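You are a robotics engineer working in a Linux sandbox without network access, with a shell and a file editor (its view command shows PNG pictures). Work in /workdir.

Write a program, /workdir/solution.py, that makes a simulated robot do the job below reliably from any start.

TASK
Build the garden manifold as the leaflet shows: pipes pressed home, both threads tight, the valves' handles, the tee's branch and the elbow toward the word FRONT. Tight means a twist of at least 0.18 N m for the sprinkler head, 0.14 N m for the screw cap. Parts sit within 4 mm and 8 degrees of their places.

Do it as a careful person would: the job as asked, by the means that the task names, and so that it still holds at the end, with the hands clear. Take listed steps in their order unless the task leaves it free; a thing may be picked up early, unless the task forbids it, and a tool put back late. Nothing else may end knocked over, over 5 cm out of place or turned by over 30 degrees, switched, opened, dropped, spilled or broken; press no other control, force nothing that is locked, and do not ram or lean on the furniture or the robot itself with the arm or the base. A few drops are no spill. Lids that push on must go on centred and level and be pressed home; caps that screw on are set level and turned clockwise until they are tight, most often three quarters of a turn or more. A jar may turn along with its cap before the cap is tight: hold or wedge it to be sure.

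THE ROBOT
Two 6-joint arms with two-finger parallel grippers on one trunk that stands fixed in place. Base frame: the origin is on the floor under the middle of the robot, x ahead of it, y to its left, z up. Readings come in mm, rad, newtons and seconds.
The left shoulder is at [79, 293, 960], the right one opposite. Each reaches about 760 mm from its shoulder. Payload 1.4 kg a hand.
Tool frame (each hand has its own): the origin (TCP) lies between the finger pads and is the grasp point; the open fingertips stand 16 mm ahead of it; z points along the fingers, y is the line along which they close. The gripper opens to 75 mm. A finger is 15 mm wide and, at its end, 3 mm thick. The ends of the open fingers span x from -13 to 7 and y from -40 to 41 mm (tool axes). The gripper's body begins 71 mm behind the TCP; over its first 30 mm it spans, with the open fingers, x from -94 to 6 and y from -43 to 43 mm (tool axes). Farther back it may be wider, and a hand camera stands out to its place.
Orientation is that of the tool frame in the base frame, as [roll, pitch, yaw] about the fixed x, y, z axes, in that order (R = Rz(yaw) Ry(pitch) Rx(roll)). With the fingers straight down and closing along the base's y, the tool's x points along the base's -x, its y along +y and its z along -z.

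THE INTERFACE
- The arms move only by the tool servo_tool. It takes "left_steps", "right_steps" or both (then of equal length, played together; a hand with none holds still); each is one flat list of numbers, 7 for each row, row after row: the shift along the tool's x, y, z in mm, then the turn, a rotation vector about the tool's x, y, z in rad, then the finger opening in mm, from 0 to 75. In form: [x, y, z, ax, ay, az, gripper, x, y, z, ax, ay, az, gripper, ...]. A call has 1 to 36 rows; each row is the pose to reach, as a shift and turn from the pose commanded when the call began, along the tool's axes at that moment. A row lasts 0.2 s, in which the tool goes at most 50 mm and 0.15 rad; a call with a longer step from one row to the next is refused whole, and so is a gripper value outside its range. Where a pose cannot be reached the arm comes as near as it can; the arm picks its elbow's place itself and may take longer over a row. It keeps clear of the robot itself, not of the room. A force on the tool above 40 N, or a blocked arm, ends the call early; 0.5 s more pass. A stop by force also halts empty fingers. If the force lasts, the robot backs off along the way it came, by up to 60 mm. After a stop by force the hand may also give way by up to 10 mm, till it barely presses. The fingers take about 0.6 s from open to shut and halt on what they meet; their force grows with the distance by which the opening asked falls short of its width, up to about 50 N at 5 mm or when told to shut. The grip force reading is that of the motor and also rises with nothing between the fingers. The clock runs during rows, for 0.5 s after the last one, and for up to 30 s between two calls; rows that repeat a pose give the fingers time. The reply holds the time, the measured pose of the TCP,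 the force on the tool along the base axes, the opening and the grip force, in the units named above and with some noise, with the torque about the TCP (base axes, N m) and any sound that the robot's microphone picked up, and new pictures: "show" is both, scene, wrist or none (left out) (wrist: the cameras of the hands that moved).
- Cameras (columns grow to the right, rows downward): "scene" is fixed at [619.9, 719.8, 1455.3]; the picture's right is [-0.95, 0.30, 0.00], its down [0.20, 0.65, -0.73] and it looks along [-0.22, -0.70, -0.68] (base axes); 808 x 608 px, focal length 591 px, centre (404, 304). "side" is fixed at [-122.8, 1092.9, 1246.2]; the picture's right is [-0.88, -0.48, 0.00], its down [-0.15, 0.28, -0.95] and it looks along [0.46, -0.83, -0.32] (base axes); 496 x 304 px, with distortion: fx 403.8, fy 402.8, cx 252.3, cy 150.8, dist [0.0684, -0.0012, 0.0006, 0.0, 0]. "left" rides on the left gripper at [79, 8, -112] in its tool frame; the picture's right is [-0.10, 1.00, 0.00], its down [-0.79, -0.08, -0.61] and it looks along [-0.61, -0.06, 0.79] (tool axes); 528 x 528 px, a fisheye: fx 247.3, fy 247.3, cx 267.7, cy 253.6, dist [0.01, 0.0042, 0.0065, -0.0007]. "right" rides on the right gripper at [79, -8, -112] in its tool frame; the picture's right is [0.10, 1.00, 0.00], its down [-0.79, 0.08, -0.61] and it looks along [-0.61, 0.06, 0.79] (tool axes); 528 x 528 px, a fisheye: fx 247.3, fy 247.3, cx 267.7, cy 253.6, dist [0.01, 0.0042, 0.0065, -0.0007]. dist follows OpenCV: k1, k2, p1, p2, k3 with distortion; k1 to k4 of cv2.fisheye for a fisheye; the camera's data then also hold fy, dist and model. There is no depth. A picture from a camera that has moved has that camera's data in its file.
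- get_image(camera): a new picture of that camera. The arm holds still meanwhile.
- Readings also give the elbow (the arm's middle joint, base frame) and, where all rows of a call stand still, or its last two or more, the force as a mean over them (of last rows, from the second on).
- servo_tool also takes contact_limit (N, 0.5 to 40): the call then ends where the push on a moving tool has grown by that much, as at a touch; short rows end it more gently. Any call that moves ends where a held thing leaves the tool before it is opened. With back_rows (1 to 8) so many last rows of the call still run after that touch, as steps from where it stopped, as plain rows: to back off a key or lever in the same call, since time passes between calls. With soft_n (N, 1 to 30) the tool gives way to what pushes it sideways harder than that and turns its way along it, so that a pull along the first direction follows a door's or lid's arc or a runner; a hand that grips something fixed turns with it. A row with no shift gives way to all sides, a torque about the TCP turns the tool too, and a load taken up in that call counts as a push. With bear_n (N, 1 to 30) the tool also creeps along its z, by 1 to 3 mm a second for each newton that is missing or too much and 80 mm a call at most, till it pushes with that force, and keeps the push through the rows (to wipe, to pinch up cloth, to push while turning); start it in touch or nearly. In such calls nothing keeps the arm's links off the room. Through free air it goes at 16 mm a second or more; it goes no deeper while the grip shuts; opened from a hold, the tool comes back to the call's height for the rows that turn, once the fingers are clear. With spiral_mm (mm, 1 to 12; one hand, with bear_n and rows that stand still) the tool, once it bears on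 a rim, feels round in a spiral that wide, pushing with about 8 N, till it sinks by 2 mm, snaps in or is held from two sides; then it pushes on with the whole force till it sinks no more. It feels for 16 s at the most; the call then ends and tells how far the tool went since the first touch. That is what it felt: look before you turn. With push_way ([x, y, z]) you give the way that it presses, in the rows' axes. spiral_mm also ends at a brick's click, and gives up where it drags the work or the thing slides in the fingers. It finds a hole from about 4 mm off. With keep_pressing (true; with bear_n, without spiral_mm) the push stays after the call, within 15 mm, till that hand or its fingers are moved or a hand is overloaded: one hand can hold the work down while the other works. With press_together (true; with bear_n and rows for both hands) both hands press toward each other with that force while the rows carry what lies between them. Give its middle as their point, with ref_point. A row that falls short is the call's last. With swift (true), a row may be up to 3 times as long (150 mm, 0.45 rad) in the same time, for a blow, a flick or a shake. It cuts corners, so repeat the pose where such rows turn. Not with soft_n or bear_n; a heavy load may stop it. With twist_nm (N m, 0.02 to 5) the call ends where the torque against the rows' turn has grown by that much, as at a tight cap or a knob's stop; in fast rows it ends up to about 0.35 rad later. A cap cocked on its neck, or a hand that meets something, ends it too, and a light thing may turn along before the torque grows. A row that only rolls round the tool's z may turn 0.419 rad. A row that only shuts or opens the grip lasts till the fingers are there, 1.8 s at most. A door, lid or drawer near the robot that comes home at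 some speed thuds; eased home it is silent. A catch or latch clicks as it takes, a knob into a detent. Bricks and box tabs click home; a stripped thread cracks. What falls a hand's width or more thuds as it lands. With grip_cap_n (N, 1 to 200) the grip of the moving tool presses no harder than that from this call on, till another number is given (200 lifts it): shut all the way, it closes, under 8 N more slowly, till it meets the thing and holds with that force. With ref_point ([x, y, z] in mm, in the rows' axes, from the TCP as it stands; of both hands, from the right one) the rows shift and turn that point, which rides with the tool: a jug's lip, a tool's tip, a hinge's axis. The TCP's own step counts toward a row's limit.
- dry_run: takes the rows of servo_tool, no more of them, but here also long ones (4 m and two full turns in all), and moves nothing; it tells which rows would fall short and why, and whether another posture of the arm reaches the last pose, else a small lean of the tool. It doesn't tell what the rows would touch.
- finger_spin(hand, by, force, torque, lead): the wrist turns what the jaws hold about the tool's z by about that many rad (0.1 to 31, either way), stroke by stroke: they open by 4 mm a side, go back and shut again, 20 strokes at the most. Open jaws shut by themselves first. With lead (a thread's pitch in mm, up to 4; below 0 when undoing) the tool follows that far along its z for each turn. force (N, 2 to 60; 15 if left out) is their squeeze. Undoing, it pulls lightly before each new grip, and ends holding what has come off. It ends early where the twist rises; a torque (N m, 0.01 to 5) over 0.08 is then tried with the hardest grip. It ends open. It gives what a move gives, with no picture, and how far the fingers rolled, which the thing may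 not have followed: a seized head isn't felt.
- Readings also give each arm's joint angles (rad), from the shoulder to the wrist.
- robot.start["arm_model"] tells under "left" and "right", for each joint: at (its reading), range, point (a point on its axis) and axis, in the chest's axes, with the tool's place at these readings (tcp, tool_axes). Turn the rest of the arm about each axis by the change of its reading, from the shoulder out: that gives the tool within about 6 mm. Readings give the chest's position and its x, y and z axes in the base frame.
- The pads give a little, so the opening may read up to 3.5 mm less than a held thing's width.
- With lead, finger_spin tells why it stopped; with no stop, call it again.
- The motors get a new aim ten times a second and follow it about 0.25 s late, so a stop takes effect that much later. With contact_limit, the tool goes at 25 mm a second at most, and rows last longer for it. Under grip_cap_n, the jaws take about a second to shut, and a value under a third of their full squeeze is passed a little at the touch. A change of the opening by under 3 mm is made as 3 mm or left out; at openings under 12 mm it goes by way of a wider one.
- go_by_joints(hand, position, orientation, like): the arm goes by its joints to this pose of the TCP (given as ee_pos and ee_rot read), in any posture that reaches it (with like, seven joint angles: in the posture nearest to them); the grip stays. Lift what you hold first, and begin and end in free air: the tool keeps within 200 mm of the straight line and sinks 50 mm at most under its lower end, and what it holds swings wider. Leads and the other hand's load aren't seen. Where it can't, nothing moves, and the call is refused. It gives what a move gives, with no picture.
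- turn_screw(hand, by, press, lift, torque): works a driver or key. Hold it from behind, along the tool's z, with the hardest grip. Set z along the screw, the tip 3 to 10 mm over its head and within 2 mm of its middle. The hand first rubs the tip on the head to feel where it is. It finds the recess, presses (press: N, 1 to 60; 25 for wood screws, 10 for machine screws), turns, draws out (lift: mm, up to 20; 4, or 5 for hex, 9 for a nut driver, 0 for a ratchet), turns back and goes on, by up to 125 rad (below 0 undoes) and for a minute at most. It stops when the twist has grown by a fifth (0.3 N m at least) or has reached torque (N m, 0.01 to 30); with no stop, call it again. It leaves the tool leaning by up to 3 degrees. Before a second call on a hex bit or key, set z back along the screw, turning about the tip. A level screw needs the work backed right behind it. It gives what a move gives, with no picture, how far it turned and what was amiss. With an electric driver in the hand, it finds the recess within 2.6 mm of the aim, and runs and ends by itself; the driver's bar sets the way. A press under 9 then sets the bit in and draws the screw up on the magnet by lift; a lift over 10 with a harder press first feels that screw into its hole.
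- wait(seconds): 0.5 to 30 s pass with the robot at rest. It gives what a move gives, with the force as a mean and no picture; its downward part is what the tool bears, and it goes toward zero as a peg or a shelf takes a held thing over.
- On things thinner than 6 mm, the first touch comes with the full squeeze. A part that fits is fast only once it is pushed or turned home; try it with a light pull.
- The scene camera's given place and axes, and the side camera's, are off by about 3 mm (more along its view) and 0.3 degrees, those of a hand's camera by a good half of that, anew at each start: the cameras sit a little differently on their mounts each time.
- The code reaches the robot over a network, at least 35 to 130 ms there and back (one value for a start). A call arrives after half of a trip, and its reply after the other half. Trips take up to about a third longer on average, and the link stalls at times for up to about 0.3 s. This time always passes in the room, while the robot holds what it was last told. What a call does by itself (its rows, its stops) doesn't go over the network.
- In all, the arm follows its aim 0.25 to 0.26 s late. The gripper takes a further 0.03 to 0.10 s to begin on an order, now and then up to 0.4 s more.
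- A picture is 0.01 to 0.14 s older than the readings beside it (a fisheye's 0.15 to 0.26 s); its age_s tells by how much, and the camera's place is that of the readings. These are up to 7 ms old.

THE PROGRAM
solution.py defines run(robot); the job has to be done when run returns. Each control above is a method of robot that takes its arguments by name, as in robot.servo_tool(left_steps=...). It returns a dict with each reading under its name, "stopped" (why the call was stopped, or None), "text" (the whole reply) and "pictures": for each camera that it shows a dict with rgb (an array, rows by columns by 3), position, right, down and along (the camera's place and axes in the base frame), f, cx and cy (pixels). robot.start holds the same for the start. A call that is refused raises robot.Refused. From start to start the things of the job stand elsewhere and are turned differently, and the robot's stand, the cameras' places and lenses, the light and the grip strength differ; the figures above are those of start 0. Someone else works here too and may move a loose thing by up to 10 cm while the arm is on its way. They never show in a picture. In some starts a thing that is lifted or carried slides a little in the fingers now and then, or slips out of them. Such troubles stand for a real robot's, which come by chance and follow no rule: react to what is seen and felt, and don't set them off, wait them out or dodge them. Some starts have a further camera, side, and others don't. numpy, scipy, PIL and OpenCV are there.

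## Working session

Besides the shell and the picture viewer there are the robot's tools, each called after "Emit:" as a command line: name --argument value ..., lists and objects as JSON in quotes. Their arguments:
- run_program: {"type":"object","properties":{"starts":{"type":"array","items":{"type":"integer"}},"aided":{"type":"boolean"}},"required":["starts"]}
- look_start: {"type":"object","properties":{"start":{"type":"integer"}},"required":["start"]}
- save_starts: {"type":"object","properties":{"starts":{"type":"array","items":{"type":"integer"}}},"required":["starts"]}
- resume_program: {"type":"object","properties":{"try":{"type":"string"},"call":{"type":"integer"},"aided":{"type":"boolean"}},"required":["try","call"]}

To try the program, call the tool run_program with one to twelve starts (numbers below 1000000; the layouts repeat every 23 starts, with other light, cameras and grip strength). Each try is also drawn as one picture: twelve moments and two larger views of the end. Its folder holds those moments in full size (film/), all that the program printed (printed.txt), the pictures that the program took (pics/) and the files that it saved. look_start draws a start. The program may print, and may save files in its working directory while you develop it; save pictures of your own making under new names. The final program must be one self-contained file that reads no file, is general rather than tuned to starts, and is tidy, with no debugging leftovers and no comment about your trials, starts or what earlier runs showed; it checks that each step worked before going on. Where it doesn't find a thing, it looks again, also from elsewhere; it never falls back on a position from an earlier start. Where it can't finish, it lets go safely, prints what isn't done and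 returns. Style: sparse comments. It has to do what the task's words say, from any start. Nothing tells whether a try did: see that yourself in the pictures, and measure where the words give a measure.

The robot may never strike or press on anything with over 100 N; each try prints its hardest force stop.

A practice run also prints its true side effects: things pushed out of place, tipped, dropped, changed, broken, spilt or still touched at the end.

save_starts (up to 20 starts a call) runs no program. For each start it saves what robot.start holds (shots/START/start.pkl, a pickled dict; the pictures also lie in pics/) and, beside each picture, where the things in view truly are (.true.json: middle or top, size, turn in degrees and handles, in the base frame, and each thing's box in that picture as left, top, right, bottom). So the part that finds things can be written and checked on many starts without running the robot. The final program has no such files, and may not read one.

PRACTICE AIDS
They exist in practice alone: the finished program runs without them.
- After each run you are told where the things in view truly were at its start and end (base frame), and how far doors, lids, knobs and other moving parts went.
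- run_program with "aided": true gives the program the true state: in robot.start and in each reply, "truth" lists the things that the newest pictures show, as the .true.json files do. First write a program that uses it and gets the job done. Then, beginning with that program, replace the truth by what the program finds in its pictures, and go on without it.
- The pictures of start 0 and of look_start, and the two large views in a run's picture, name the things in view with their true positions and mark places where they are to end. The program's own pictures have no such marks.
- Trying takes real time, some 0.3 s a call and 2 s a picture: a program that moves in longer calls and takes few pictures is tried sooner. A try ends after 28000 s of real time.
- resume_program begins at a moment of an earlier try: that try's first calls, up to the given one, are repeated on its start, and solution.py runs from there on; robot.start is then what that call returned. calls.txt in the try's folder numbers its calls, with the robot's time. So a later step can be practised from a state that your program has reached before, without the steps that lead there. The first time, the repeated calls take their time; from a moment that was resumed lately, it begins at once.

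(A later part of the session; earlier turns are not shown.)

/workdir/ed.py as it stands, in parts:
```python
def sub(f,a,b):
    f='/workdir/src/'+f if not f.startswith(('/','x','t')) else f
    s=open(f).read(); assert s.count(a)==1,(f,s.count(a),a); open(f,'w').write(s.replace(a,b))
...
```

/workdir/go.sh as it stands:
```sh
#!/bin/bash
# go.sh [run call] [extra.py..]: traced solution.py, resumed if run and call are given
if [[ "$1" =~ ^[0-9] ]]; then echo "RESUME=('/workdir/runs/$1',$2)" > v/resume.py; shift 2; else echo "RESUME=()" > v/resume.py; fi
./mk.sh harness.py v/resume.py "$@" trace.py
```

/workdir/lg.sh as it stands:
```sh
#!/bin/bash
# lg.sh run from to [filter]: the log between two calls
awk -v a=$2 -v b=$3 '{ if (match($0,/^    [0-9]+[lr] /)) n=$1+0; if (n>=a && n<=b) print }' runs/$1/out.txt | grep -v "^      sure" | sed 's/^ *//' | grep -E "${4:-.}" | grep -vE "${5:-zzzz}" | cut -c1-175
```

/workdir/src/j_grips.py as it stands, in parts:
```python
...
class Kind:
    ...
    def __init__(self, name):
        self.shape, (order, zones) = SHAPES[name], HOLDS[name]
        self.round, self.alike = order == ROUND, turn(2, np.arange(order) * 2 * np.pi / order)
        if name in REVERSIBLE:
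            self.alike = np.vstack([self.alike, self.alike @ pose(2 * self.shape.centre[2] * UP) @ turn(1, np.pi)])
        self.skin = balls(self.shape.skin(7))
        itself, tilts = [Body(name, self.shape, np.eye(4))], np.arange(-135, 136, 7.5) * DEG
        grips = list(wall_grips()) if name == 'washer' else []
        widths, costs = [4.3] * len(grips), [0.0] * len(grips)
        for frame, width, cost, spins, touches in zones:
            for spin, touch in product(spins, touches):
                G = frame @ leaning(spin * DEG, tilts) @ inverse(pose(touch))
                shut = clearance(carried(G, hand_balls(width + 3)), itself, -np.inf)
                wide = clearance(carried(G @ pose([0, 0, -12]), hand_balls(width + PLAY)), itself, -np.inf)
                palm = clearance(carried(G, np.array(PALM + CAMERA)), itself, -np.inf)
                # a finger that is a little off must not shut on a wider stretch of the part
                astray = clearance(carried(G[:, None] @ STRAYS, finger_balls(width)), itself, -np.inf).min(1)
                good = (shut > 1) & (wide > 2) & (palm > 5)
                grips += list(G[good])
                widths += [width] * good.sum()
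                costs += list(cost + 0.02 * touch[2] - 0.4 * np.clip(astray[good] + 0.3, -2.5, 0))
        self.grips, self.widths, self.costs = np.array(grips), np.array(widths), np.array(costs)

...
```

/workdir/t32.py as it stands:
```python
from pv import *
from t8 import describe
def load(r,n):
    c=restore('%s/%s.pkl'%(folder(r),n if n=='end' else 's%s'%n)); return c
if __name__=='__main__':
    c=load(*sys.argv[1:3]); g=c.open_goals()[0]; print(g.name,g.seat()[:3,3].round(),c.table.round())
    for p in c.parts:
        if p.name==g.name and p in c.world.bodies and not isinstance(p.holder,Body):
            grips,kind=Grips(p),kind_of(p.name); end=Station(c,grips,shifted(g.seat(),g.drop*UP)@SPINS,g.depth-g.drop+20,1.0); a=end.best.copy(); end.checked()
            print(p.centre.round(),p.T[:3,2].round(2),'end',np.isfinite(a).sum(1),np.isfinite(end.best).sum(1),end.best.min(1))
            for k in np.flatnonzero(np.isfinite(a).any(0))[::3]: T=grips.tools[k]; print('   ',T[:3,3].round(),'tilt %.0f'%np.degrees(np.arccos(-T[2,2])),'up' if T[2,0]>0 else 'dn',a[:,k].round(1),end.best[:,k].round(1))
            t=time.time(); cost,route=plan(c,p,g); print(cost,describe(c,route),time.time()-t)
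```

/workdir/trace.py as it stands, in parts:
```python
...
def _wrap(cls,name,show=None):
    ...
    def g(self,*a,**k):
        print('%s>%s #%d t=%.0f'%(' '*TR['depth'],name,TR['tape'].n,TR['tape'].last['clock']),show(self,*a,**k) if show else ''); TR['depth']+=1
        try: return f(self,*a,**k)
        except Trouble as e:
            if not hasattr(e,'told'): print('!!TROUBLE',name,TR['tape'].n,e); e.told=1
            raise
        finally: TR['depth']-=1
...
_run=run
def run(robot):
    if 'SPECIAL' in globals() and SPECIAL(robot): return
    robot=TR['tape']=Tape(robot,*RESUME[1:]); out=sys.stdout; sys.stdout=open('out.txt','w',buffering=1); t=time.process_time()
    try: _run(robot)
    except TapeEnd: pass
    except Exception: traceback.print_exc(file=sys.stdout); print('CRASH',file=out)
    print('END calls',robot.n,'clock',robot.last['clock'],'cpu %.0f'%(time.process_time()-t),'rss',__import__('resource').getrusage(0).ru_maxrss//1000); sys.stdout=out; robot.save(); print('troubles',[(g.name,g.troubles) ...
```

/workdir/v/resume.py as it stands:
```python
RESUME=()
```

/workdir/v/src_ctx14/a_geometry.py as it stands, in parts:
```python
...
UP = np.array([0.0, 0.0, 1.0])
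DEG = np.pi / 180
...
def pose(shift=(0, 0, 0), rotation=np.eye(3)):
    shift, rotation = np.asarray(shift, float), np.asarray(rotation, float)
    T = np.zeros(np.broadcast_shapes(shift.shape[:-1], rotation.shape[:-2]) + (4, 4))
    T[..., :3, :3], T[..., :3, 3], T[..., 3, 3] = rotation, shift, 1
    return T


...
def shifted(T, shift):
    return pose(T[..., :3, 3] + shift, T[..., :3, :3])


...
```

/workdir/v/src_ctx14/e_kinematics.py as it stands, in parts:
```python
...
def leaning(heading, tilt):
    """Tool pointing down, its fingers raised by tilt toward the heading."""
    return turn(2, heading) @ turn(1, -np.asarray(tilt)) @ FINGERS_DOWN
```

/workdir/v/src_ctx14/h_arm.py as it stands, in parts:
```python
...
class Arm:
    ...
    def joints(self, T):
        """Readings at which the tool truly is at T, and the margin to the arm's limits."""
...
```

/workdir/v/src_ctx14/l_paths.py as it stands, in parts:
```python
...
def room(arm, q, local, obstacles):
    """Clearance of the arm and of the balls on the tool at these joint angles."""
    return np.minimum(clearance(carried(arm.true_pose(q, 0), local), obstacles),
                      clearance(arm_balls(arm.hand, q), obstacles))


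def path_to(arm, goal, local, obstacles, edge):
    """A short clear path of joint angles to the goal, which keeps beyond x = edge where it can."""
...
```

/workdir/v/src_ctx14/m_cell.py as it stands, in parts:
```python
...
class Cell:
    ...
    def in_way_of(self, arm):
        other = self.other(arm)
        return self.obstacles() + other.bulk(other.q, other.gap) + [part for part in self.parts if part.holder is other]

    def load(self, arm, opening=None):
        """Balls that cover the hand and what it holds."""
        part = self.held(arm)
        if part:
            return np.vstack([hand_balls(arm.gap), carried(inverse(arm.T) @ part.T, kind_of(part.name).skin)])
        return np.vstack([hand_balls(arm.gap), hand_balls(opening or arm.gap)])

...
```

```bash
cd /workdir; cat > e.py <<'EOF'
from ed import *
sub('j_grips.py','np.arange(-135, 136, 7.5)','np.arange(-150, 151, 7.5)')
sub('trace.py','''    try: _run(robot)
''','''    prof=None
    if any(os.getcwd().endswith(str(s)) for s in globals().get('PROFILE',())): import cProfile; prof=cProfile.Profile(time.process_time); prof.enable()
    try: _run(robot)
''')
sub('trace.py','''    print('END calls',''','''    if prof: prof.disable(); prof.dump_stats('prof.out')
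    print('END calls',''')
EOF
python e.py; ./mk.sh; python q.py | cut -c1-200 | head -1;  timeout 550 python t53.py 48 screw,stop 8; tail -qn1 runs/029*/out.txt; free -m; ls runs/029_start95 | head -20; cat runs/029_start95/printed.txt | tail -30
```

```text
start ['-1/135/1 -2/142/1 -2/142/-1 -3/150/1 2/150/1 -3/150/-1', '-1/135/1 -2/142/1 2/150/1 -3/150/1']
2 166s screw 3/8 (180,0)@273,-531 (180,0)@513,158X (0,0)@529,301X
   stop  1/8 (90,0)@457,255X
END calls 1148 clock 3701.3 cpu 841 rss 493
END calls 965 clock 3348.7 cpu 1103 rss 633
END calls 826 clock 2024.0 cpu 810 rss 469
END calls 10 clock 54.8 cpu 34 rss 281
END calls 1078 clock 2480.6 cpu 520 rss 522
END calls 843 clock 2414.6 cpu 653 rss 455
END calls 940 clock 2754.6 cpu 735 rss 500
END calls 919 clock 2596.2 cpu 657 rss 498
END calls 986 clock 2216.8 cpu 529 rss 453
END calls 1203 clock 3153.3 cpu 687 rss 457
               total        used        free      shared  buff/cache   available
Mem:            3984         369        3401          13         456        3615
Swap:              0           0           0
calls.txt
end.pkl
film
film.png
hash.pkl
out.txt
pics
printed.txt
s197.pkl
s207.pkl
s21.pkl
s217.pkl
s227.pkl
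s235.pkl
s245.pkl
s255.pkl
s264.pkl
s277.pkl
s287.pkl
s296.pkl
troubles [] skipped None open []
```

```bash
cd /workdir; printf 'SKIP=True\nPROFILE=(139,)\n' > v/skip.py; ./go.sh v/skip.py
```

```text
(no output)
```

Emit:
run_program --starts '[131,141,149,133,135,137,130,127,139,144]' --aided true

```text
start 131: the simulator could not run this start; take another

start 141: the simulator could not run this start; take another

start 149: the simulator could not run this start; take another

start 133: the simulator could not run this start; take another

start 135: the program ran to its end; ended at 2633 s after 844 calls; force stops 1, the hardest at 44 N; side effects: stub on the floor; picture: runs/033_start135/film.png
truly, at the start (base frame, mm): manifold header middle [497.0, 10.0, 767.0], turned -88.0 degrees; threaded adaptor middle [358.0, -252.0, 752.0], turned -14.0 degrees; rubber washer middle [377.0, -306.0, 738.0], turned -90.0 degrees; blue-handled stop valve middle [552.0, -306.0, 768.0], turned -90.0 degrees; red-handled stop valve middle [552.0, -361.0, 768.0], turned -90.0 degrees; banded tee middle [548.0, -416.0, 768.0], turned -90.0 degrees; hose tail middle [439.0, -299.0, 756.0], turned 66.0 degrees; spout elbow middle [454.0, -388.0, 756.0], turned -90.0 degrees; stop end middle [469.0, -443.0, 744.0], turned -90.0 degrees; long pipe middle [561.0, 356.0, 786.0], turned -92.0 degrees; short pipe middle [498.0, 357.0, 769.0], turned -92.0 degrees; short pipe middle [463.0, 294.0, 769.0], turned -92.0 degrees; long pipe middle [526.0, 292.0, 786.0], turned -92.0 degrees; sprinkler head middle [396.0, -370.0, 744.0], turned -3.0 degrees; screw cap middle [354.0, -450.0, 738.0], turned 118.0 degrees; stub pipe middle [372.0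, 361.0, 760.0], turned -92.0 degrees
truly, at the end (base frame, mm): manifold header middle [498.0, 9.0, 767.0], turned -88.0 degrees; threaded adaptor middle [492.0, 179.0, 885.0], turned 67.0 degrees; rubber washer middle [491.0, 179.0, 896.0], turned 7.0 degrees; blue-handled stop valve middle [486.0, 94.0, 866.0], turned -89.0 degrees; red-handled stop valve middle [489.0, 9.0, 866.0], turned -86.0 degrees; banded tee middle [487.0, -76.0, 900.0], turned -88.0 degrees; hose tail middle [495.0, 94.0, 947.0], turned 112.0 degrees; spout elbow middle [484.0, 9.0, 946.0], turned -88.0 degrees; stop end middle [469.0, -443.0, 744.0], turned -90.0 degrees; long pipe middle [501.0, -76.0, 828.0], turned -131.0 degrees; short pipe middle [498.0, 9.0, 810.0], turned -125.0 degrees; short pipe middle [495.0, 94.0, 810.0], turned -100.0 degrees; long pipe middle [492.0, 179.0, 828.0], turned -92.0 degrees; sprinkler head middle [492.0, 179.0, 925.0], turned 64.0 degrees; screw cap middle [504.0, -161.0, 811.0], turned -169.0 degrees; stub pipe middle [495.0, 94.0, 912.0], turned -133.0 degrees
troubles [('washer', 2), ('sprinkler head', 12), ('stub pipe', 1), ('stub pipe', 12)] skipped ['sprinkler head', 'stub pipe'] open ['sprinkler head', 'stub pipe', 'stop end']

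start 137: the program did not end by itself; ended at 43 s after 12 calls; force stops 0; side effects: none; picture: runs/033_start137/film.png
truly, at the start (base frame, mm): manifold header middle [506.0, 5.0, 767.0], turned -84.0 degrees; threaded adaptor middle [354.0, -201.0, 743.0], turned 5.0 degrees; rubber washer middle [377.0, -306.0, 738.0], turned -90.0 degrees; blue-handled stop valve middle [552.0, -306.0, 768.0], turned -90.0 degrees; red-handled stop valve middle [552.0, -361.0, 768.0], turned -90.0 degrees; banded tee middle [556.0, -427.0, 768.0], turned 139.0 degrees; hose tail middle [469.0, -333.0, 756.0], turned -90.0 degrees; spout elbow middle [454.0, -388.0, 756.0], turned -90.0 degrees; stop end middle [469.0, -443.0, 744.0], turned -90.0 degrees; long pipe middle [561.0, 356.0, 786.0], turned -97.0 degrees; short pipe middle [499.0, 364.0, 769.0], turned -97.0 degrees; short pipe middle [458.0, 305.0, 769.0], turned -97.0 degrees; long pipe middle [521.0, 297.0, 786.0], turned -97.0 degrees; sprinkler head middle [377.0, -361.0, 751.0], turned -90.0 degrees; screw cap middle [414.0, -481.0, 735.0], turned 91.0 degrees; stub pipe middle [374.0, 379.0, 760.0], turned -97.0 degrees
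truly, at the end (base frame, mm): manifold header middle [506.0, 5.0, 767.0], turned -84.0 degrees; threaded adaptor middle [354.0, -201.0, 743.0], turned 5.0 degrees; rubber washer middle [377.0, -306.0, 738.0], turned -90.0 degrees; blue-handled stop valve middle [552.0, -306.0, 768.0], turned -90.0 degrees; red-handled stop valve middle [552.0, -361.0, 768.0], turned -90.0 degrees; banded tee middle [556.0, -427.0, 768.0], turned 139.0 degrees; hose tail middle [469.0, -333.0, 756.0], turned -90.0 degrees; spout elbow middle [454.0, -388.0, 756.0], turned -90.0 degrees; stop end middle [469.0, -443.0, 744.0], turned -90.0 degrees; long pipe middle [561.0, 356.0, 786.0], turned -97.0 degrees; short pipe middle [499.0, 364.0, 769.0], turned -97.0 degrees; short pipe middle [458.0, 305.0, 769.0], turned -97.0 degrees; long pipe middle [521.0, 297.0, 786.0], turned -97.0 degrees; sprinkler head middle [377.0, -361.0, 751.0], turned -90.0 degrees; screw cap middle [414.0, -481.0, 735.0], turned 91.0 degrees; stub pipe middle [374.0, 379.0, 760.0], turned -97.0 degrees

start 130: the program ran to its end; ended at 2549 s after 963 calls; force stops 0; side effects: none; picture: runs/033_start130/film.png
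truly, at the start (base frame, mm): manifold header middle [381.0, 65.0, 767.0], turned 113.0 degrees; threaded adaptor middle [390.0, -208.0, 752.0], turned 7.0 degrees; rubber washer middle [327.0, -256.0, 738.0], turned -90.0 degrees; blue-handled stop valve middle [502.0, -256.0, 768.0], turned -90.0 degrees; red-handled stop valve middle [502.0, -311.0, 768.0], turned -90.0 degrees; banded tee middle [498.0, -366.0, 768.0], turned -90.0 degrees; hose tail middle [419.0, -283.0, 756.0], turned -90.0 degrees; spout elbow middle [404.0, -338.0, 756.0], turned -90.0 degrees; stop end middle [409.0, -415.0, 744.0], turned 96.0 degrees; long pipe middle [512.0, 423.0, 786.0], turned -86.0 degrees; short pipe middle [468.0, 411.0, 740.0], turned 41.0 degrees; short pipe middle [421.0, 353.0, 769.0], turned -86.0 degrees; long pipe middle [484.0, 357.0, 786.0], turned -86.0 degrees; sprinkler head middle [327.0, -311.0, 751.0], turned -90.0 degrees; screw cap middle [327.0, -366.0, 738.0], turned -90.0 degrees; stub pipe middle [324.0, 410.0, 760.0], turned -86.0 degrees
truly, at the end (base frame, mm): manifold header middle [379.0, 60.0, 767.0], turned 115.0 degrees; threaded adaptor middle [451.0, -95.0, 885.0], turned 55.0 degrees; blue-handled stop valve middle [423.0, -14.0, 866.0], turned 115.0 degrees; red-handled stop valve middle [388.0, 63.0, 866.0], turned 114.0 degrees; banded tee middle [355.0, 143.0, 901.0], turned 117.0 degrees; hose tail middle [415.0, -18.0, 947.0], turned -100.0 degrees; spout elbow middle [392.0, 65.0, 946.0], turned 114.0 degrees; stop end middle [343.0, 137.0, 969.0], turned 107.0 degrees; long pipe middle [344.0, 137.0, 828.0], turned -130.0 degrees; short pipe middle [379.0, 60.0, 810.0], turned -142.0 degrees; short pipe middle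 [415.0, -17.0, 810.0], turned -100.0 degrees; long pipe middle [451.0, -95.0, 828.0], turned -117.0 degrees; sprinkler head middle [451.0, -95.0, 920.0], turned -61.0 degrees; screw cap middle [308.0, 214.0, 811.0], turned -63.0 degrees; stub pipe middle [379.0, 60.0, 912.0], turned -136.0 degrees; stub pipe middle [415.0, -17.0, 912.0], turned -137.0 degrees
troubles [('sprinkler head', 5)] skipped None open []

start 127: the simulator could not run this start; take another

start 139: the simulator could not run this start; take another

start 144: the program ran to its end; ended at 1899 s after 654 calls; force stops 0; side effects: none; picture: runs/033_start144/film.png
truly, at the start (base frame, mm): manifold header middle [418.0, -44.0, 767.0], turned -86.0 degrees; threaded adaptor middle [306.0, -155.0, 736.0], turned 93.0 degrees; rubber washer middle [327.0, -356.0, 738.0], turned -90.0 degrees; blue-handled stop valve middle [502.0, -356.0, 768.0], turned -90.0 degrees; red-handled stop valve middle [502.0, -411.0, 768.0], turned -90.0 degrees; banded tee middle [498.0, -466.0, 768.0], turned -90.0 degrees; hose tail middle [393.0, -392.0, 756.0], turned -98.0 degrees; spout elbow middle [404.0, -438.0, 756.0], turned -90.0 degrees; stop end middle [343.0, -492.0, 744.0], turned 128.0 degrees; long pipe middle [495.0, 313.0, 786.0], turned -89.0 degrees; short pipe middle [432.0, 312.0, 769.0], turned -89.0 degrees; short pipe middle [399.0, 248.0, 769.0], turned -89.0 degrees; long pipe middle [462.0, 249.0, 786.0], turned -89.0 degrees; sprinkler head middle [351.0, -403.0, 744.0], turned -5.0 degrees; screw cap middle [496.0, -527.0, 736.0], turned -88.0 degrees; stub pipe middle [306.0, 310.0, 760.0], turned -89.0 degrees
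truly, at the end (base frame, mm): manifold header middle [417.0, -44.0, 767.0], turned -86.0 degrees; threaded adaptor middle [306.0, -155.0, 736.0], turned 93.0 degrees; rubber washer middle [327.0, -356.0, 738.0], turned -90.0 degrees; blue-handled stop valve middle [402.0, 41.0, 866.0], turned -87.0 degrees; red-handled stop valve middle [408.0, -44.0, 866.0], turned -86.0 degrees; banded tee middle [409.0, -129.0, 901.0], turned -86.0 degrees; hose tail middle [411.0, 41.0, 947.0], turned 41.0 degrees; spout elbow middle [403.0, -44.0, 946.0], turned -87.0 degrees; stop end middle [422.0, -129.0, 969.0], turned 176.0 degrees; long pipe middle [422.0, -128.0, 828.0], turned -145.0 degrees; short pipe middle [417.0, -44.0, 810.0], turned -122.0 degrees; short pipe middle [411.0, 41.0, 810.0], turned -116.0 degrees; long pipe middle [406.0, 126.0, 828.0], turned -86.0 degrees; sprinkler head middle [350.0, -406.0, 744.0], turned -42.0 degrees; screw cap middle [428.0, -213.0, 811.0], turned -8.0 degrees; stub pipe middle [422.0, -128.0, 947.0], turned 157.0 degrees
troubles [('adaptor', 12)] skipped ['adaptor'] open ['adaptor', 'washer', 'sprinkler head']
```

```bash
cd /workdir; for d in runs/033*; do echo $d $(ls $d | wc -l) $(tail -n1 $d/out.txt 2>/dev/null | cut -c1-150); done; dmesg 2>/dev/null | tail -5; cat /sys/fs/cgroup/memory.events /sys/fs/cgroup/memory.max /sys/fs/cgroup/memory.peak 2>/dev/null; df -h /workdir /tmp | cat; du -sh runs; cat runs/033_start137/printed.txt | tail
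```

```text
runs/033_start127 4 24r travel<try_view g75.1 F(0 0 0) Tz-0.03
runs/033_start130 65 END calls 963 clock 2549.3 cpu 397 rss 445
runs/033_start131 4 22r travel<try_view g75.0 F(2 -1 1) Tz-0.03
runs/033_start133 4 24r travel<try_view g75.2 F(-2 -1 -1) Tz-0.05
runs/033_start135 70 END calls 844 clock 2633.0 cpu 471 rss 484
runs/033_start137 7 12r travel<try_view g74.9 F(-3 -1 -0) Tz-0.03
runs/033_start139 4 24r travel<try_view g75.0 F(-0 1 -1) Tz-0.04
runs/033_start141 5 26r _go2<reach_for g46.9 F(1 0 1) Tz0.01 s33 T(3.8 0.1 -0.5) t0 y78.0
runs/033_start144 63 END calls 654 clock 1898.9 cpu 303 rss 549
runs/033_start149 4 22r travel<try_view g75.0 F(1 0 -0) Tz0.02
Filesystem      Size  Used Avail Use% Mounted on
/dev/vda        252G  8.7G   73G  11% /
/dev/vda        252G  8.7G   73G  11% /
6.8G	runs
```

```bash
cd /workdir; grep -n "\.tools\b" src/*.py | grep -v "grips.tools" | cut -c1-170; for r in 135 130 144; do echo == $r; grep -E "TROUBLE|SKIPPED|>install" runs/033_start$r/out.txt | sed 's/^ *//' | cut -c1-110 | awk '{printf "%s; ", $0} END {print ""}' | sed 's/>install //g; s/!!TROUBLE/!!/g' | fold -w 4000; done
```

```text
src/n_routes.py:18:        self.tools, self.widths, self.costs = kind.grips, kind.widths, kind.costs
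src/n_routes.py:21:            self.tools = np.vstack([self.tools, [inverse(part.T) @ part.holder.T]])
src/n_routes.py:32:        self.cost = np.full((2,) + self.tools.shape[:2], np.inf)
src/n_routes.py:34:        up = self.tools[..., 2, :]
src/n_routes.py:38:        tools, costs, tilt = self.tools[fair], np.broadcast_to(grips.costs, fair.shape)[fair], tilt[fair] - tilts[0] * DEG
src/n_routes.py:58:        arm, tool, width = self.cell.arms[side], self.tools[k, grip], self.grips.widths[grip]
src/n_routes.py:111:            bulk = holder.bulk(holder.joints(holds.tools[k, grip])[0], holds.grips.widths[grip])
src/n_routes.py:112:            q, costs = arm.joints(turns.tools[fair])[0], np.full(free.shape, np.inf)
src/q_fit.py:250:        self.reach_for(arm, below, inverse(below.T) @ holds.tools[hold[1:]], width + holds.play[hold])
== 135
#21 t=128 == screw cap; #183 t=486 == long pipe; #212 t=552 == long pipe; #241 t=621 == short pipe; #271 t=691 == short pipe; #303 t=766 == adaptor; #331 t=830 == blue valve; #357 t=890 == red valve; #383 t=952 == tee; #410 t=1015 == washer; !! grab 439 the fingers missed the washer; !! grab 459 the fingers missed the washer; #499 t=1262 == sprinkler head; !! leave 540 the left arm has fallen short; !! recover 541 no clear way for the left arm; !! recover 541 no clear way for the left arm; !! recover 541 no clear way for the left arm; !! recover 541 no clear way for the left arm; !! recover 541 no clear way for the left arm; !! recover 541 no clear way for the left arm; !! recover 541 no clear way for the left arm; !! recover 541 no clear way for the left arm; !! recover 541 no clear way for the left arm; !! recover 541 no clear way for the left arm; !! recover 541 no clear way for the left arm; !!SKIPPED sprinkler head 0 no clear way for the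 left arm; !! recover 541 no clear way for the left arm; #541 t=1371 == stub pipe; #566 t=1459 == stub pipe; !! enter 577 the left arm was stopped on its way; #622 t=1604 == stub pipe; !! seek 660 the stub pipe was not found; !! seek 703 the stub pipe was not found; !! seek 743 the stub pipe was not found; !! seek 782 the stub pipe was not found; !!SKIPPED stub pipe 3 the stub pipe was not found; #783 t=2456 == hose tail; #806 t=2508 == elbow; 
== 130
#23 t=136 == screw cap; #221 t=571 == long pipe; #249 t=636 == long pipe; #277 t=705 == short pipe; #306 t=794 == short pipe; #359 t=911 == adaptor; #390 t=985 == blue valve; #416 t=1048 == red valve; #445 t=1119 == tee; #473 t=1193 == washer; #511 t=1268 == sprinkler head; !! reach_for 543 the left arm has fallen short; !! reach_for 560 the left arm has fallen short; !! reach_for 576 the left arm has fallen short; !! reach_for 592 the left arm has fallen short; !! reach_for 608 the left arm has fallen short; #787 t=2076 == stub pipe; #815 t=2149 == stub pipe; #845 t=2223 == stub pipe; #872 t=2292 == hose tail; #897 t=2357 == elbow; #923 t=2420 == stop end; 
== 144
#27 t=163 == screw cap; #193 t=523 == long pipe; #223 t=592 == long pipe; #258 t=671 == short pipe; #286 t=738 == short pipe; #319 t=813 == adaptor; !! install 397 no way to bring the adaptor to its place; !!SKIPPED adaptor 0 no way to bring the adaptor to its place; #404 t=1273 == blue valve; #430 t=1333 == red valve; #456 t=1395 == tee; #481 t=1453 == stub pipe; #508 t=1517 == stub pipe; #537 t=1585 == stub pipe; #564 t=1650 == hose tail; #591 t=1716 == elbow; #616 t=1775 == stop end; 
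```

```bash
cd /workdir; ./lg.sh 033_start135 499 541 | cut -c1-150 | head -70; python - <<'EOF'
import pickle
log=pickle.load(open('runs/033_start135/tape.pkl','rb'))
for n in (539,540,541): print(n,log[n][0],' | '.join(l for l in log[n][2]['text'].split('\n') if not l.startswith(('left_','right_','clock','chest','truth','[','{',' ')))[:600])
log=pickle.load(open('runs/033_start130/tape.pkl','rb'))
for n in (542,543,560): print(n,log[n][0],' | '.join(l for l in log[n][2]['text'].split('\n') if not l.startswith(('left_','right_','clock','chest','truth','[','{',' ')))[:600])
EOF
```

```text
499r second_look<leave g75.0 F(-2 -2 -1) Tz-0.03 miss(-0.4 0.0 -13.9) lean0.7 s64 T(-0.1 -0.2 0.8) t0 y19.0 |76 T(1.6 0.0 0.9) t0 y-88.0
fitted washer True sure 29 miss (-0.2 -0.0 -13.9) askew 0.0  T(-0.3 -0.2 0.8) t0 y19.0 |  T(1.6 0.0 0.9) t0 y-88.0
>install #499 t=1262 == sprinkler head
>grab #499 t=1262 sprinkler head R at(373 -368 750) axis(1.0 -0.1 -0.2) tilt15 reach327 grip(-8 0 6) cost0.1 play16
>reach_for #499 t=1262 
500l travel<park g16.0 F(2 1 1) Tz0.03
501r travel<reach_for g48.0 F(0 -0 1) Tz0.04 s61 T(1.0 0.8 -0.1) t101 y33.0
502r _go2<reach_for g48.0 F(0 -0 1) Tz0.04 s48 T(1.1 0.9 -0.2) t101 y33.0
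503r _go2<close_in g48.0 F(-1 0 0) Tz-0.02 s43 T(1.2 0.8 -0.2) t101 y33.0
504r pinch<grasp g30.7 F(0 -1 0) Tz-0.01
505r pinch<grasp g30.7 F(-0 -0 0) Tz0.01
506r _go2<take g30.7 F(-0 -0 -2) Tz-0.02
507r watch<take g30.7 F(-1 0 -2) Tz0.05 hand(-10.7 -0.1 15.8) s58 T(1.0 0.7 -0.5) t101 y36.0
>set_down #507 t=1285 sprinkler head R at(350 -162 739) axis(0.0 1.0 -0.2) tilt18 reach323 grip(-8 0 5) cost0.2 play16
508r travel<set_down g30.7 F(-1 0 0) Tz-0.02
509r watch<set_down g30.7 F(-2 -1 1) Tz-0.02 hand(-10.5 -0.1 15.5) s57 T(1.9 1.1 -2.1) t99 y138.0
510r _go2<set_down g30.7 F(0 -0 -0) Tz0.01 hand(-10.3 -0.1 15.3) s52 T(1.7 1.5 -1.8) t99 y139.0
511r touch<set_down g30.7 F(-1 -1 7) Tz0.01
512r touch<relax g30.7 F(1 1 1) Tz-0.03
513r let_go<set_down g46.7 F(0 0 1) Tz0.00
514r _go2<let_go g46.7 F(-0 -0 -0) Tz0.00 s66 T(2.2 -0.5 0.2) t101 y146.0
>grab #514 t=1303 sprinkler head L at(348 -159 740) axis(0.0 1.0 -0.2) tilt50 reach528 grip(7 0 15) cost0.8 play16
>reach_for #514 t=1303 
515r travel<park g46.7 F(-1 -0 -0) Tz0.02
516l travel<reach_for g48.0 F(0 0 -0) Tz0.00 s64 T(2.1 1.8 -0.3) t101 y146.0
517l _go2<reach_for g48.0 F(-2 2 0) Tz0.02 s54 T(2.1 1.7 -0.4) t101 y146.0
518l _go2<close_in g48.0 F(-1 1 1) Tz-0.02 s47 T(2.1 1.5 -0.5) t101 y146.0
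519l _go2<close_in g48.0 F(-1 0 1) Tz-0.02 s44 T(2.1 1.5 -0.6) t101 y146.0
520l _go2<close_in g48.0 F(0 0 0) Tz-0.02 s45 T(2.1 1.4 -0.6) t101 y146.0
521l pinch<grasp g31.0 F(1 0 -0) Tz-0.02
522l pinch<grasp g31.0 F(0 0 -0) Tz-0.03
523l _go2<take g31.0 F(-0 -0 -1) Tz-0.04
524l watch<take g31.0 F(0 -2 -1) Tz-0.02 hand(10.4 -0.3 1.6) s69 T(1.7 2.3 -1.4) t101 y146.0
>enter #524 t=1327 
526l travel<enter g31.0 F(1 -1 1) Tz-0.02 miss(-0.7 -1.1 21.4) lean0.8 hand(10.5 -0.2 1.5) s30 T(0.1 0.0 0.6) t1 y75.0 |36 T(1.5 0.1 1.0) t0 y-88.0
527r travel<stand_by g74.9 F(-3 -2 0) Tz0.01 miss(-0.7 -1.1 21.4) lean0.8
standby 0.0s dist 170 angle 100
528l watch<review g31.0 F(-0 -0 0) Tz-0.01 miss(-0.8 -0.7 20.5) lean0.9 hand(10.5 -0.2 1.5) s37 T(-0.7 0.3 0.5) t1 y75.0 |39 T(1.6 0.7 1.0) t0 y-88.0
529r second_look<watch g74.9 F(-2 -2 -1) Tz-0.06 miss(-0.7 -0.9 19.9) lean0.9 hand(10.3 -0.2 1.8) s63 T(-0.8 1.5 -0.0) t1 y75.0 |59 T(1.6 0.5 1.0) t0 
530l _go2<enter g31.0 F(1 1 1) Tz-0.03 miss(0.5 -0.8 7.5) lean0.7 hand(10.3 -0.2 1.8) s33 T(0.0 1.3 0.4) t1 y76.0 |35 T(1.7 0.5 1.0) t0 y-88.0
531r second_look<enter g74.9 F(-1 -2 0) Tz-0.03 miss(0.4 -0.6 7.7) lean0.8 hand(10.4 -0.2 1.6) s51 T(0.0 1.1 0.1) t1 y76.0 |52 T(1.7 0.5 1.0) t0 y-88.
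532l _go2<enter g31.0 F(-0 1 1) Tz-0.01 miss(0.4 -1.0 3.7) lean0.3
533l _go2<enter g31.0 F(0 0 1) Tz0.00 miss(0.6 0.1 5.4) lean0.1
534l touch<enter g31.0 F(0 0 2) Tz-0.01 miss(1.0 -0.5 -1.7) lean0.4
535l touch<enter g31.0 F(-1 -1 3) Tz0.05 miss(-0.7 0.1 -6.2) lean0.4
>screw_tight #535 t=1358 
536l touch<screw_tight g31.0 F(-1 1 5) Tz0.02 miss(-0.6 -0.9 -6.6) lean0.6
537l touch<turn_part g31.0 F(-3 -0 3) Tz0.02 miss(-1.1 -0.2 -5.7) lean1.6
>leave #537 t=1361 
538l touch<relax g31.0 F(1 0 0) Tz-0.02 miss(-0.7 -0.4 -4.6) lean1.5
539l let_go<leave g47.0 F(0 -1 0) Tz0.00 miss(-0.1 -0.0 -4.6) lean0.6
540l _go2<let_go g47.0 F(-1 -0 0) Tz-0.02 miss(-0.1 -0.0 -4.6) lean0.6 s33 T(0.6 0.4 -0.6) t0 y64.0 |35 T(1.7 0.5 1.0) t0 y-88.0
!!TROUBLE leave 540 the left arm has fallen short
>recover #540 t=1364 
541r travel<park g74.9 F(2 0 0) Tz-0.04 miss(-0.1 -0.0 -4.6) lean0.6
!!TROUBLE recover 541 no clear way for the left arm
>recover #541 t=1371 
!!TROUBLE recover 541 no clear way for the left arm
>recover #541 t=1371 
!!TROUBLE recover 541 no clear way for the left arm
>recover #541 t=1371 
!!TROUBLE recover 541 no clear way for the left arm
>recover #541 t=1371 
!!TROUBLE recover 541 no clear way for the left arm
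>recover #541 t=1371 
!!TROUBLE recover 541 no clear way for the left arm
>recover #541 t=1371 
!!TROUBLE recover 541 no clear way for the left arm
>recover #541 t=1371 
!!TROUBLE recover 541 no clear way for the left arm
539 servo_tool left joints allow a turn about the tool's z of: [0.524, -0.873] | stops so far: 1, the hardest at 44 N
540 servo_tool left hand out of reach, approached as far as the arm can: row 2 (row 2: joint 4 at its end (1 is at the shoulder); short by 7.0 mm and 0.0 rad) | left joints allow a turn about the tool's z of: [0.0, -0.873] | stops so far: 1, the hardest at 44 N
541 servo_tool right joints allow a turn about the tool's z of: [2.793, -1.571] | stops so far: 1, the hardest at 44 N
542 servo_tool right joints allow a turn about the tool's z of: [0.873, -3.142]
543 servo_tool left hand out of reach, approached as far as the arm can: row 20 (row 20: the arm would meet the other arm; short by 11.0 mm and 0.0 rad) | left joints allow a turn about the tool's z of: [0.0, -0.873]
560 servo_tool left hand out of reach, approached as far as the arm can: row 20 (row 20: the arm would meet the other arm; short by 8.0 mm and 0.0 rad) | left joints allow a turn about the tool's z of: [0.0, -1.047]
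```

```bash
cd /workdir; ./lg.sh 033_start130 511 640 ">|TROUBLE" | cut -c1-150 | head -50;  ./lg.sh 033_start144 319 400 ">|TROUBLE|find|search" | cut -c1-170 | head -50
```

```text
>install #511 t=1268 == sprinkler head
>grab #511 t=1268 sprinkler head R at(324 -311 730) axis(0.0 -0.0 1.0) tilt13 reach262 grip(-2 0 19) cost0.4 play16
>reach_for #511 t=1268 
>enter #519 t=1290 
>screw_tight #528 t=1315 
>leave #530 t=1318 
>reach_for #534 t=1324 hold right tilt75
>tighten #542 t=1365 worth 6.2 steps 15 sprinkler head L at(449 -96 897) axis(0.0 0.0 1.0) tilt43 reach551 grip(-6 0 16) cost1.0 play16
>reach_for #542 t=1365 
!!TROUBLE reach_for 543 the left arm has fallen short
>recover #545 t=1373 
>find_header #547 t=1384 
>inspect #548 t=1388 
>screw_tight #551 t=1404 
>reach_for #551 t=1404 hold right tilt75
>tighten #559 t=1440 worth 5.7 steps 15 sprinkler head L at(450 -96 896) axis(0.0 -0.0 1.0) tilt44 reach552 grip(-6 0 16) cost2.0 play16
>reach_for #559 t=1440 
!!TROUBLE reach_for 560 the left arm has fallen short
>recover #562 t=1448 
>find_header #564 t=1459 
>inspect #565 t=1463 
>screw_tight #568 t=1479 
>reach_for #568 t=1479 hold right tilt75
>tighten #575 t=1515 worth 5.3 steps 15 sprinkler head L at(450 -96 896) axis(0.0 0.0 1.0) tilt44 reach551 grip(-6 0 16) cost3.0 play16
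>reach_for #575 t=1515 
!!TROUBLE reach_for 576 the left arm has fallen short
>recover #578 t=1523 
>find_header #580 t=1534 
>inspect #581 t=1538 
>screw_tight #584 t=1554 
>reach_for #584 t=1554 hold right tilt75
>tighten #591 t=1591 worth 5.0 steps 15 sprinkler head L at(450 -95 896) axis(0.0 -0.0 1.0) tilt44 reach552 grip(-6 0 16) cost3.9 play16
>reach_for #591 t=1591 
!!TROUBLE reach_for 592 the left arm has fallen short
>recover #594 t=1599 
>find_header #596 t=1609 
>inspect #597 t=1614 
>screw_tight #600 t=1630 
>reach_for #600 t=1630 hold right tilt75
>tighten #607 t=1665 worth 4.8 steps 15 sprinkler head L at(450 -96 896) axis(0.0 -0.0 1.0) tilt44 reach552 grip(-6 0 16) cost4.9 play16
>reach_for #607 t=1665 
!!TROUBLE reach_for 608 the left arm has fallen short
>recover #610 t=1673 
>find_header #612 t=1684 
>inspect #613 t=1688 
>screw_tight #616 t=1704 
>reach_for #616 t=1704 hold right tilt75
>tighten #623 t=1739 worth 4.6 steps 13 sprinkler head L at(451 -94 896) axis(0.0 -0.0 1.0) tilt44 reach550 grip(-6 0 16) cost3.4 play16
>reach_for #623 t=1739 
>leave #636 t=1765 
>install #319 t=813 == adaptor
>recover #319 t=813 
>find_header #321 t=826 
>inspect #324 t=842 
>recover #327 t=856 
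>find_header #328 t=864 
>inspect #331 t=880 
>recover #334 t=894 
>find_header #335 t=902 
>inspect #338 t=917 
>recover #341 t=931 
>find_header #342 t=939 
>inspect #345 t=955 
>recover #348 t=969 
>find_header #349 t=977 
>inspect #352 t=992 
>recover #355 t=1007 
>find_header #356 t=1015 
>inspect #359 t=1031 
>recover #362 t=1045 
>find_header #363 t=1052 
>inspect #366 t=1068 
>recover #369 t=1083 
>find_header #370 t=1090 
>inspect #373 t=1106 
>recover #376 t=1120 
>find_header #377 t=1128 
>inspect #380 t=1144 
>recover #383 t=1158 
>find_header #384 t=1166 
>inspect #387 t=1182 
>recover #390 t=1196 
>find_header #391 t=1203 
>inspect #394 t=1220 
!!TROUBLE install 397 no way to bring the adaptor to its place
>recover #397 t=1234 
>find_header #398 t=1242 
```

```bash
cd /workdir; python - <<'EOF'
import pickle
log=pickle.load(open('runs/033_start135/tape.pkl','rb'))
for n in (526,537,539,540): print(n,log[n][2]['left_joint angles'])
print({k:[j['range'] for j in v['joints']] if 'joints' in v else v for k,v in log[0][2]['arm_model'].items() if k=='left'})
EOF
./lg.sh 033_start135 541 580 | cut -c1-165 | grep -v "recover" | sed -n '1,6p;34,70p'; python t49.py 033_start144 319
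```

```text
526 [-0.119, 0.733, 0.0, 1.379, 1.14, 0.609, 1.407]
537 [-0.106, 0.993, 0.0, 1.049, 1.457, 0.632, 1.112]
539 [-0.106, 0.991, 0.0, 1.045, 1.456, 0.63, 1.112]
540 [-0.136, 1.005, 0.0, 0.984, 1.527, 0.632, 1.075]
{'left': {'at': [0.39584, 0.40317, 0.0, 1.46136, 1.27182, 1.56382, 0.39392], 'range': [[-2.58309, 3.01942], [-1.53589, 2.05949], [0.0, 0.0], [0.03491, 3.05433], [-1.53589, 1.53589], [0.03491, 3.10669], [-2.05949, 2.05949]], 'point': [[60.0, 300.0, -40.9], [78.4, 292.3, 0.0], [78.4, 292.3, 0.0], [174.0, 252.3, 242.8], [406.4, 155.2, 229.3], [443.2, 139.8, 155.6], [406.9, 154.8, 120.1]], 'axis': [[0.0, 0.0, -1.0], [0.3857, 0.9226, 0.0], [0.0, 0.0, 0.0], [0.3857, 0.9226, 0.0], [0.3857, 0.9226, 0.0], [0.9226, -0.3856, 0.0054], [-0.0023, 0.0085, 1.0]], 'slides': [False, False, False, False, False, False, False], 'tcp': [363.2, 153.7, -11.0], 'tool_axes': [[-1.0, 0.0019, -0.0023], [0.002, 1.0, -0.0085], [0.0023, -0.0085, -1.0]]}}
541r travel<park g74.9 F(2 0 0) Tz-0.04 miss(-0.1 -0.0 -4.6) lean0.6
!!SKIPPED sprinkler head 0 no clear way for the left arm
>install #541 t=1371 == stub pipe
>grab #541 t=1371 stub pipe L at(369 360 729) axis(0.0 0.0 1.0) tilt21 reach315 grip(0 0 50) cost0.1 play16
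>reach_for #541 t=1371 
542l travel<reach_for g38.1 F(1 -0 0) Tz-0.03 s59 T(2.1 0.7 -0.2) t0 y-91.0
566r second_look<leave g74.9 F(0 1 1) Tz-0.01 miss(-0.3 0.0 -22.7) lean0.5 s61 T(0.2 0.0 0.1) t0 y-133.0 |56 T(1.9 0.2 1.1) t0 y-88.0
fitted stub pipe True sure 35 miss (-0.3 -0.0 -23.2) askew 0.0  T(0.1 0.0 0.6) t0 y-133.0 |  T(1.9 0.2 1.1) t0 y-88.0
>install #566 t=1459 == stub pipe
>grab #566 t=1459 stub pipe L at(432 359 729) axis(0.0 -0.0 1.0) tilt29 reach377 grip(0 0 50) cost0.2 play16
>reach_for #566 t=1459 
567r travel<park g74.9 F(0 1 -2) Tz-0.01
568l travel<reach_for g36.8 F(1 1 1) Tz-0.03 s63 T(63.0 -264.9 152.1) t0 y-133.0
569l _go2<reach_for g36.8 F(-0 1 0) Tz0.02 s66 T(63.0 -264.9 152.1) t0 y-133.0
570l _go2<close_in g36.8 F(-1 0 -0) Tz0.01 s62 T(62.9 -264.9 152.1) t0 y-133.0
571l _go2<close_in g36.8 F(-0 0 0) Tz0.02 s64 T(62.9 -264.9 152.1) t0 y-133.0
572l pinch<grasp g21.0 F(-1 -1 1) Tz-0.01
573l pinch<grasp g21.0 F(-1 -0 1) Tz0.04
574l _go2<take g21.0 F(0 0 -0) Tz0.01
575l watch<take g21.0 F(-0 1 -1) Tz0.01 hand(10.2 0.1 16.9) s59 T(60.3 -264.3 122.6) t0 y-133.0
likeliest 0.44 vs 0.42 (1) apart 24  T(60.3 -264.3 122.6) t0 y-133.0 ->  T(52.3 -266.3 124.3) t0 y-133.0
>enter #575 t=1485 
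577l travel<enter g0.0 F(-0 -1 0) Tz-0.01 hand(10.2 0.1 16.9) s4 T(32.5 -256.0 -102.4) t0 y-133.0
577l travel<enter g0.0 F(-0 -1 0) Tz-0.01 hand(10.2 0.1 16.9) s4 T(32.5 -256.0 -102.4) t0 y-133.0 STOP stopped in row 10 (left hand): the held thing left the tool; t
(raised: the left arm was stopped on its way)
!!TROUBLE enter 577 the left arm was stopped on its way
579l travel<park g44.6 F(2 1 1) Tz-0.01
>grab #579 t=1494 stub pipe L at(368 293 741) axis(0.7 -0.7 -0.0) tilt52 reach335 grip(-5 0 36) cost1.1 play16
>reach_for #579 t=1494 
580l travel<reach_for g37.8 F(1 0 1) Tz-0.01 s36 T(104.1 -177.4 172.0) t0 y-133.0
adaptor [408. 124. 862.] [[241.0, -597.0], [569.0, 474.0]] 5
adaptor [ 432. -238.  747.] axis [ 0.09  0.9  -0.43] x [-0.28 -0.4  -0.87] held None
 start reach [ 19 140] clear [0 0] best [inf inf]
 route inf  2.7s
```

```bash
cd /workdir; grep -E "find |search" runs/033_start144/out.txt | head -12 | cut -c1-330; for r in 127 130 131 133 135 139 141 149; do grep -E "^   find " runs/033_start$r/out.txt | head -8 | awk -v r=$r '{s=""; for(i=2;i<=NF;i++){ if (match($i,/\)-?[0-9]+$/)) { v=substr($i,RSTART+1)+0; if (v<27) s=s" "$(i-1)" "$i}}; if (s!="") print r, s}'; done; python - <<'EOF'
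import pickle
log=pickle.load(open('runs/033_start135/tape.pkl','rb'))
for n in (575,576,577): print(n,log[n][2]['left_ee_pos'],log[n][2]['stopped'],log[n][2].get('heard'))
EOF
```

```text
>search 2 ['long pipe', 'long pipe', 'short pipe', 'short pipe', 'stub pipe', 'stub pipe', 'stub pipe'] [[232.0, 135.0], [574.0, 433.0]]
   find long (463 245)33 short(399 244)35 short(432 309)34 long (496 310)32 stub (369 309)27 stub (336 243)29 stub (304 307)20
   find stub (305 307)26
  searched 8s 8 missing [] long (462 245 786); long (495 310 786); short(399 245 769); short(432 309 769); stub (369 308 760); stub (336 244 760); stub (305 307 760)
>search 8 ['screw cap', 'adaptor', 'blue valve', 'red valve', 'tee', 'washer', 'sprinkler head', 'hose tail', 'elbow', 'stop end'] [[244.0, -608.0], [585.0, -216.0]]
   find red v(501 -413)46 tee(496 -468)54 blue (502 -357)48 sprin(348 -405)38 hose (391 -394)41 elbow(402 -440)28 washe(324 -357)28 stop (340 -494)49 adapt(442 -198)22 screw(493 -529)23
   find sprin(348 -405)39 screw(493 -529)30 adapt(433 -238)13
   find adapt(432 -237)15
  searched 69s 22 missing [] screw(493 -529 736)(-0.0 -0.4 0.9); adapt(432 -237 746)(0.1 0.9 -0.4); blue (501 -357 767); red v(501 -412 767); tee(496 -467 768); washe(325 -357 739); sprin(348 -406 744)(1.0 -0.1 -0.2); hose (391 -394 756); elbow(402 -440 756); stop (341 -494 744)
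127  short(475 299)17 (383 278)10 (334 324)26
127  (384 278)17 short(475 299)16
127  elbow(403 -440)22 washe(325 -357)16
130  short(465 413)24 (363 368)18
130  short(466 413)26 (363 368)14
130  washe(324 -257)21
130  washe(324 -257)24
131  short(511 387)21
131  washe(424 -307)21 (564 -463)24
133  (399 353)25
133  (399 353)26
133  washe(427 -306)20
133  washe(427 -306)22
135  short(495 358)25 (391 271)20 (370 361)25
135  (391 272)19
135  elbow(452 -389)26 washe(375 -307)22
135  washe(375 -307)23
139  (385 364)21 short(481 397)16
139  (385 364)22 short(481 397)20
139  elbow(452 -341)16 washe(374 -259)17
141  short(492 357)21
141  short(492 357)24
141  elbow(486 -383)22 washe(374 -306)19
141  elbow(486 -383)24 washe(374 -306)25
149  short(534 299)21
149  short(534 299)22
149  elbow(499 -390)19 washe(423 -307)14
575 [436.5, 358.8, 808.1] None None
576 [462.3, 349.1, 1033.0] stopped in row 10 (left hand): the held thing left the tool; the commanded pose is now the measured one thud
577 [462.2, 349.5, 1033.1] None None
```

View /workdir/runs/033_start144/film.png

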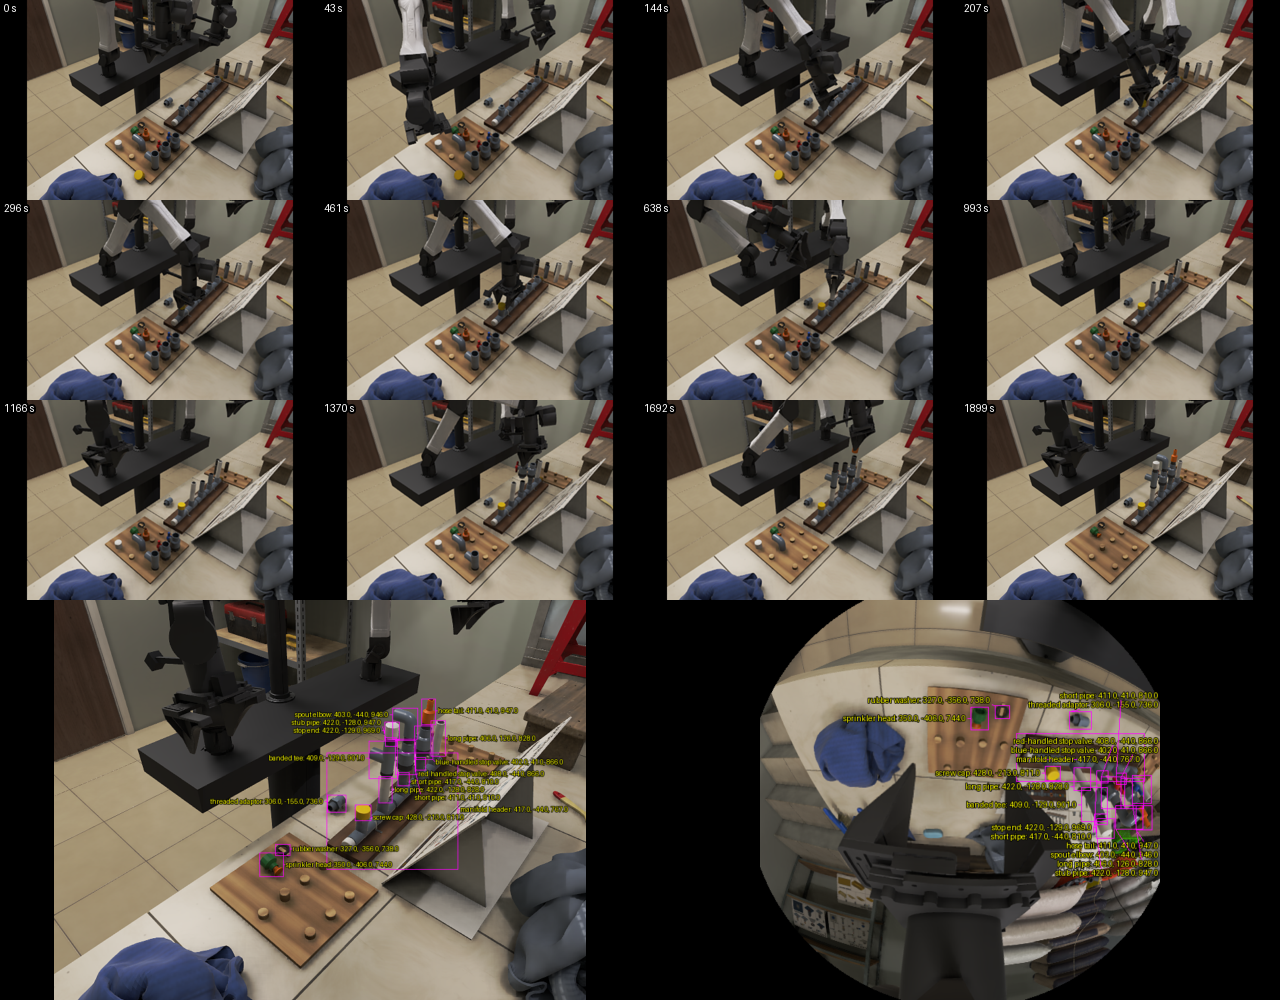

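```bash
cd /workdir; cat > q.py <<'EOF'
from t32 import *
c=load('033_start135',541); arm=c.arms[0]; print(arm.T[:3,3],arm.gap,arm.q)
T=pose([270,450,1030])@leaning(0,10*DEG); goal,m=arm.joints(T); local=c.load(arm); obs=c.in_way_of(arm)
for b in obs:
    r=[room(arm,q[None],local,[b])[0] for q in (arm.q,goal)]
    if min(r)<20: print(b.name,np.round(r,1))
for rise in (5,50,100,160,230):
    for back in (0,45):
        U=shifted(arm.T@pose([0,0,-back]),rise*UP); q,m=arm.joints(U); print(rise,back,'%.2f'%m,room(arm,np.linspace(arm.q,q,8),local,obs).round(1))
try: print(path_to(arm,goal,local,obs,0))
except NoWay as e: print(e)
EOF
python q.py
```

```text
[494.77 197.28 928.46] 47.0 [ 0.14  1.01  0.98  1.53 -0.94  1.07]
adaptor [17.9 25. ]
sprinkler head [ 8.1 25. ]
5 0 -0.01 [8.1 8.2 8.4 8.6 8.7 8.7 8.7 8.8]
5 45 -0.29 [ 8.1 10.6 14.5 19.6 18.6 12.9  7.2  1.6]
50 0 -0.17 [ 8.1  9.4 13.2 12.1 13.1 15.4 19.7 25. ]
50 45 -0.59 [ 8.1 11.6 12.4 20.1 17.3 11.8  6.6  1.8]
100 0 -0.41 [ 8.1 12.2 10.6 17.6 25.  25.  25.  25. ]
100 45 -0.68 [ 8.1 12.2 18.2 24.  18.7 13.8  9.3  5.3]
160 0 -0.67 [ 8.1  9.2 18.1 25.  25.  25.  25.  25. ]
160 45 -0.78 [ 8.1 13.4 25.  25.  20.4 16.3 12.9 10. ]
230 0 -0.78 [ 8.1 12.  25.  25.  25.  25.  25.  25. ]
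230 45 -0.88 [ 8.1 16.5 25.  25.  22.5 19.4 25.  25. ]
no clear way for the left arm
```

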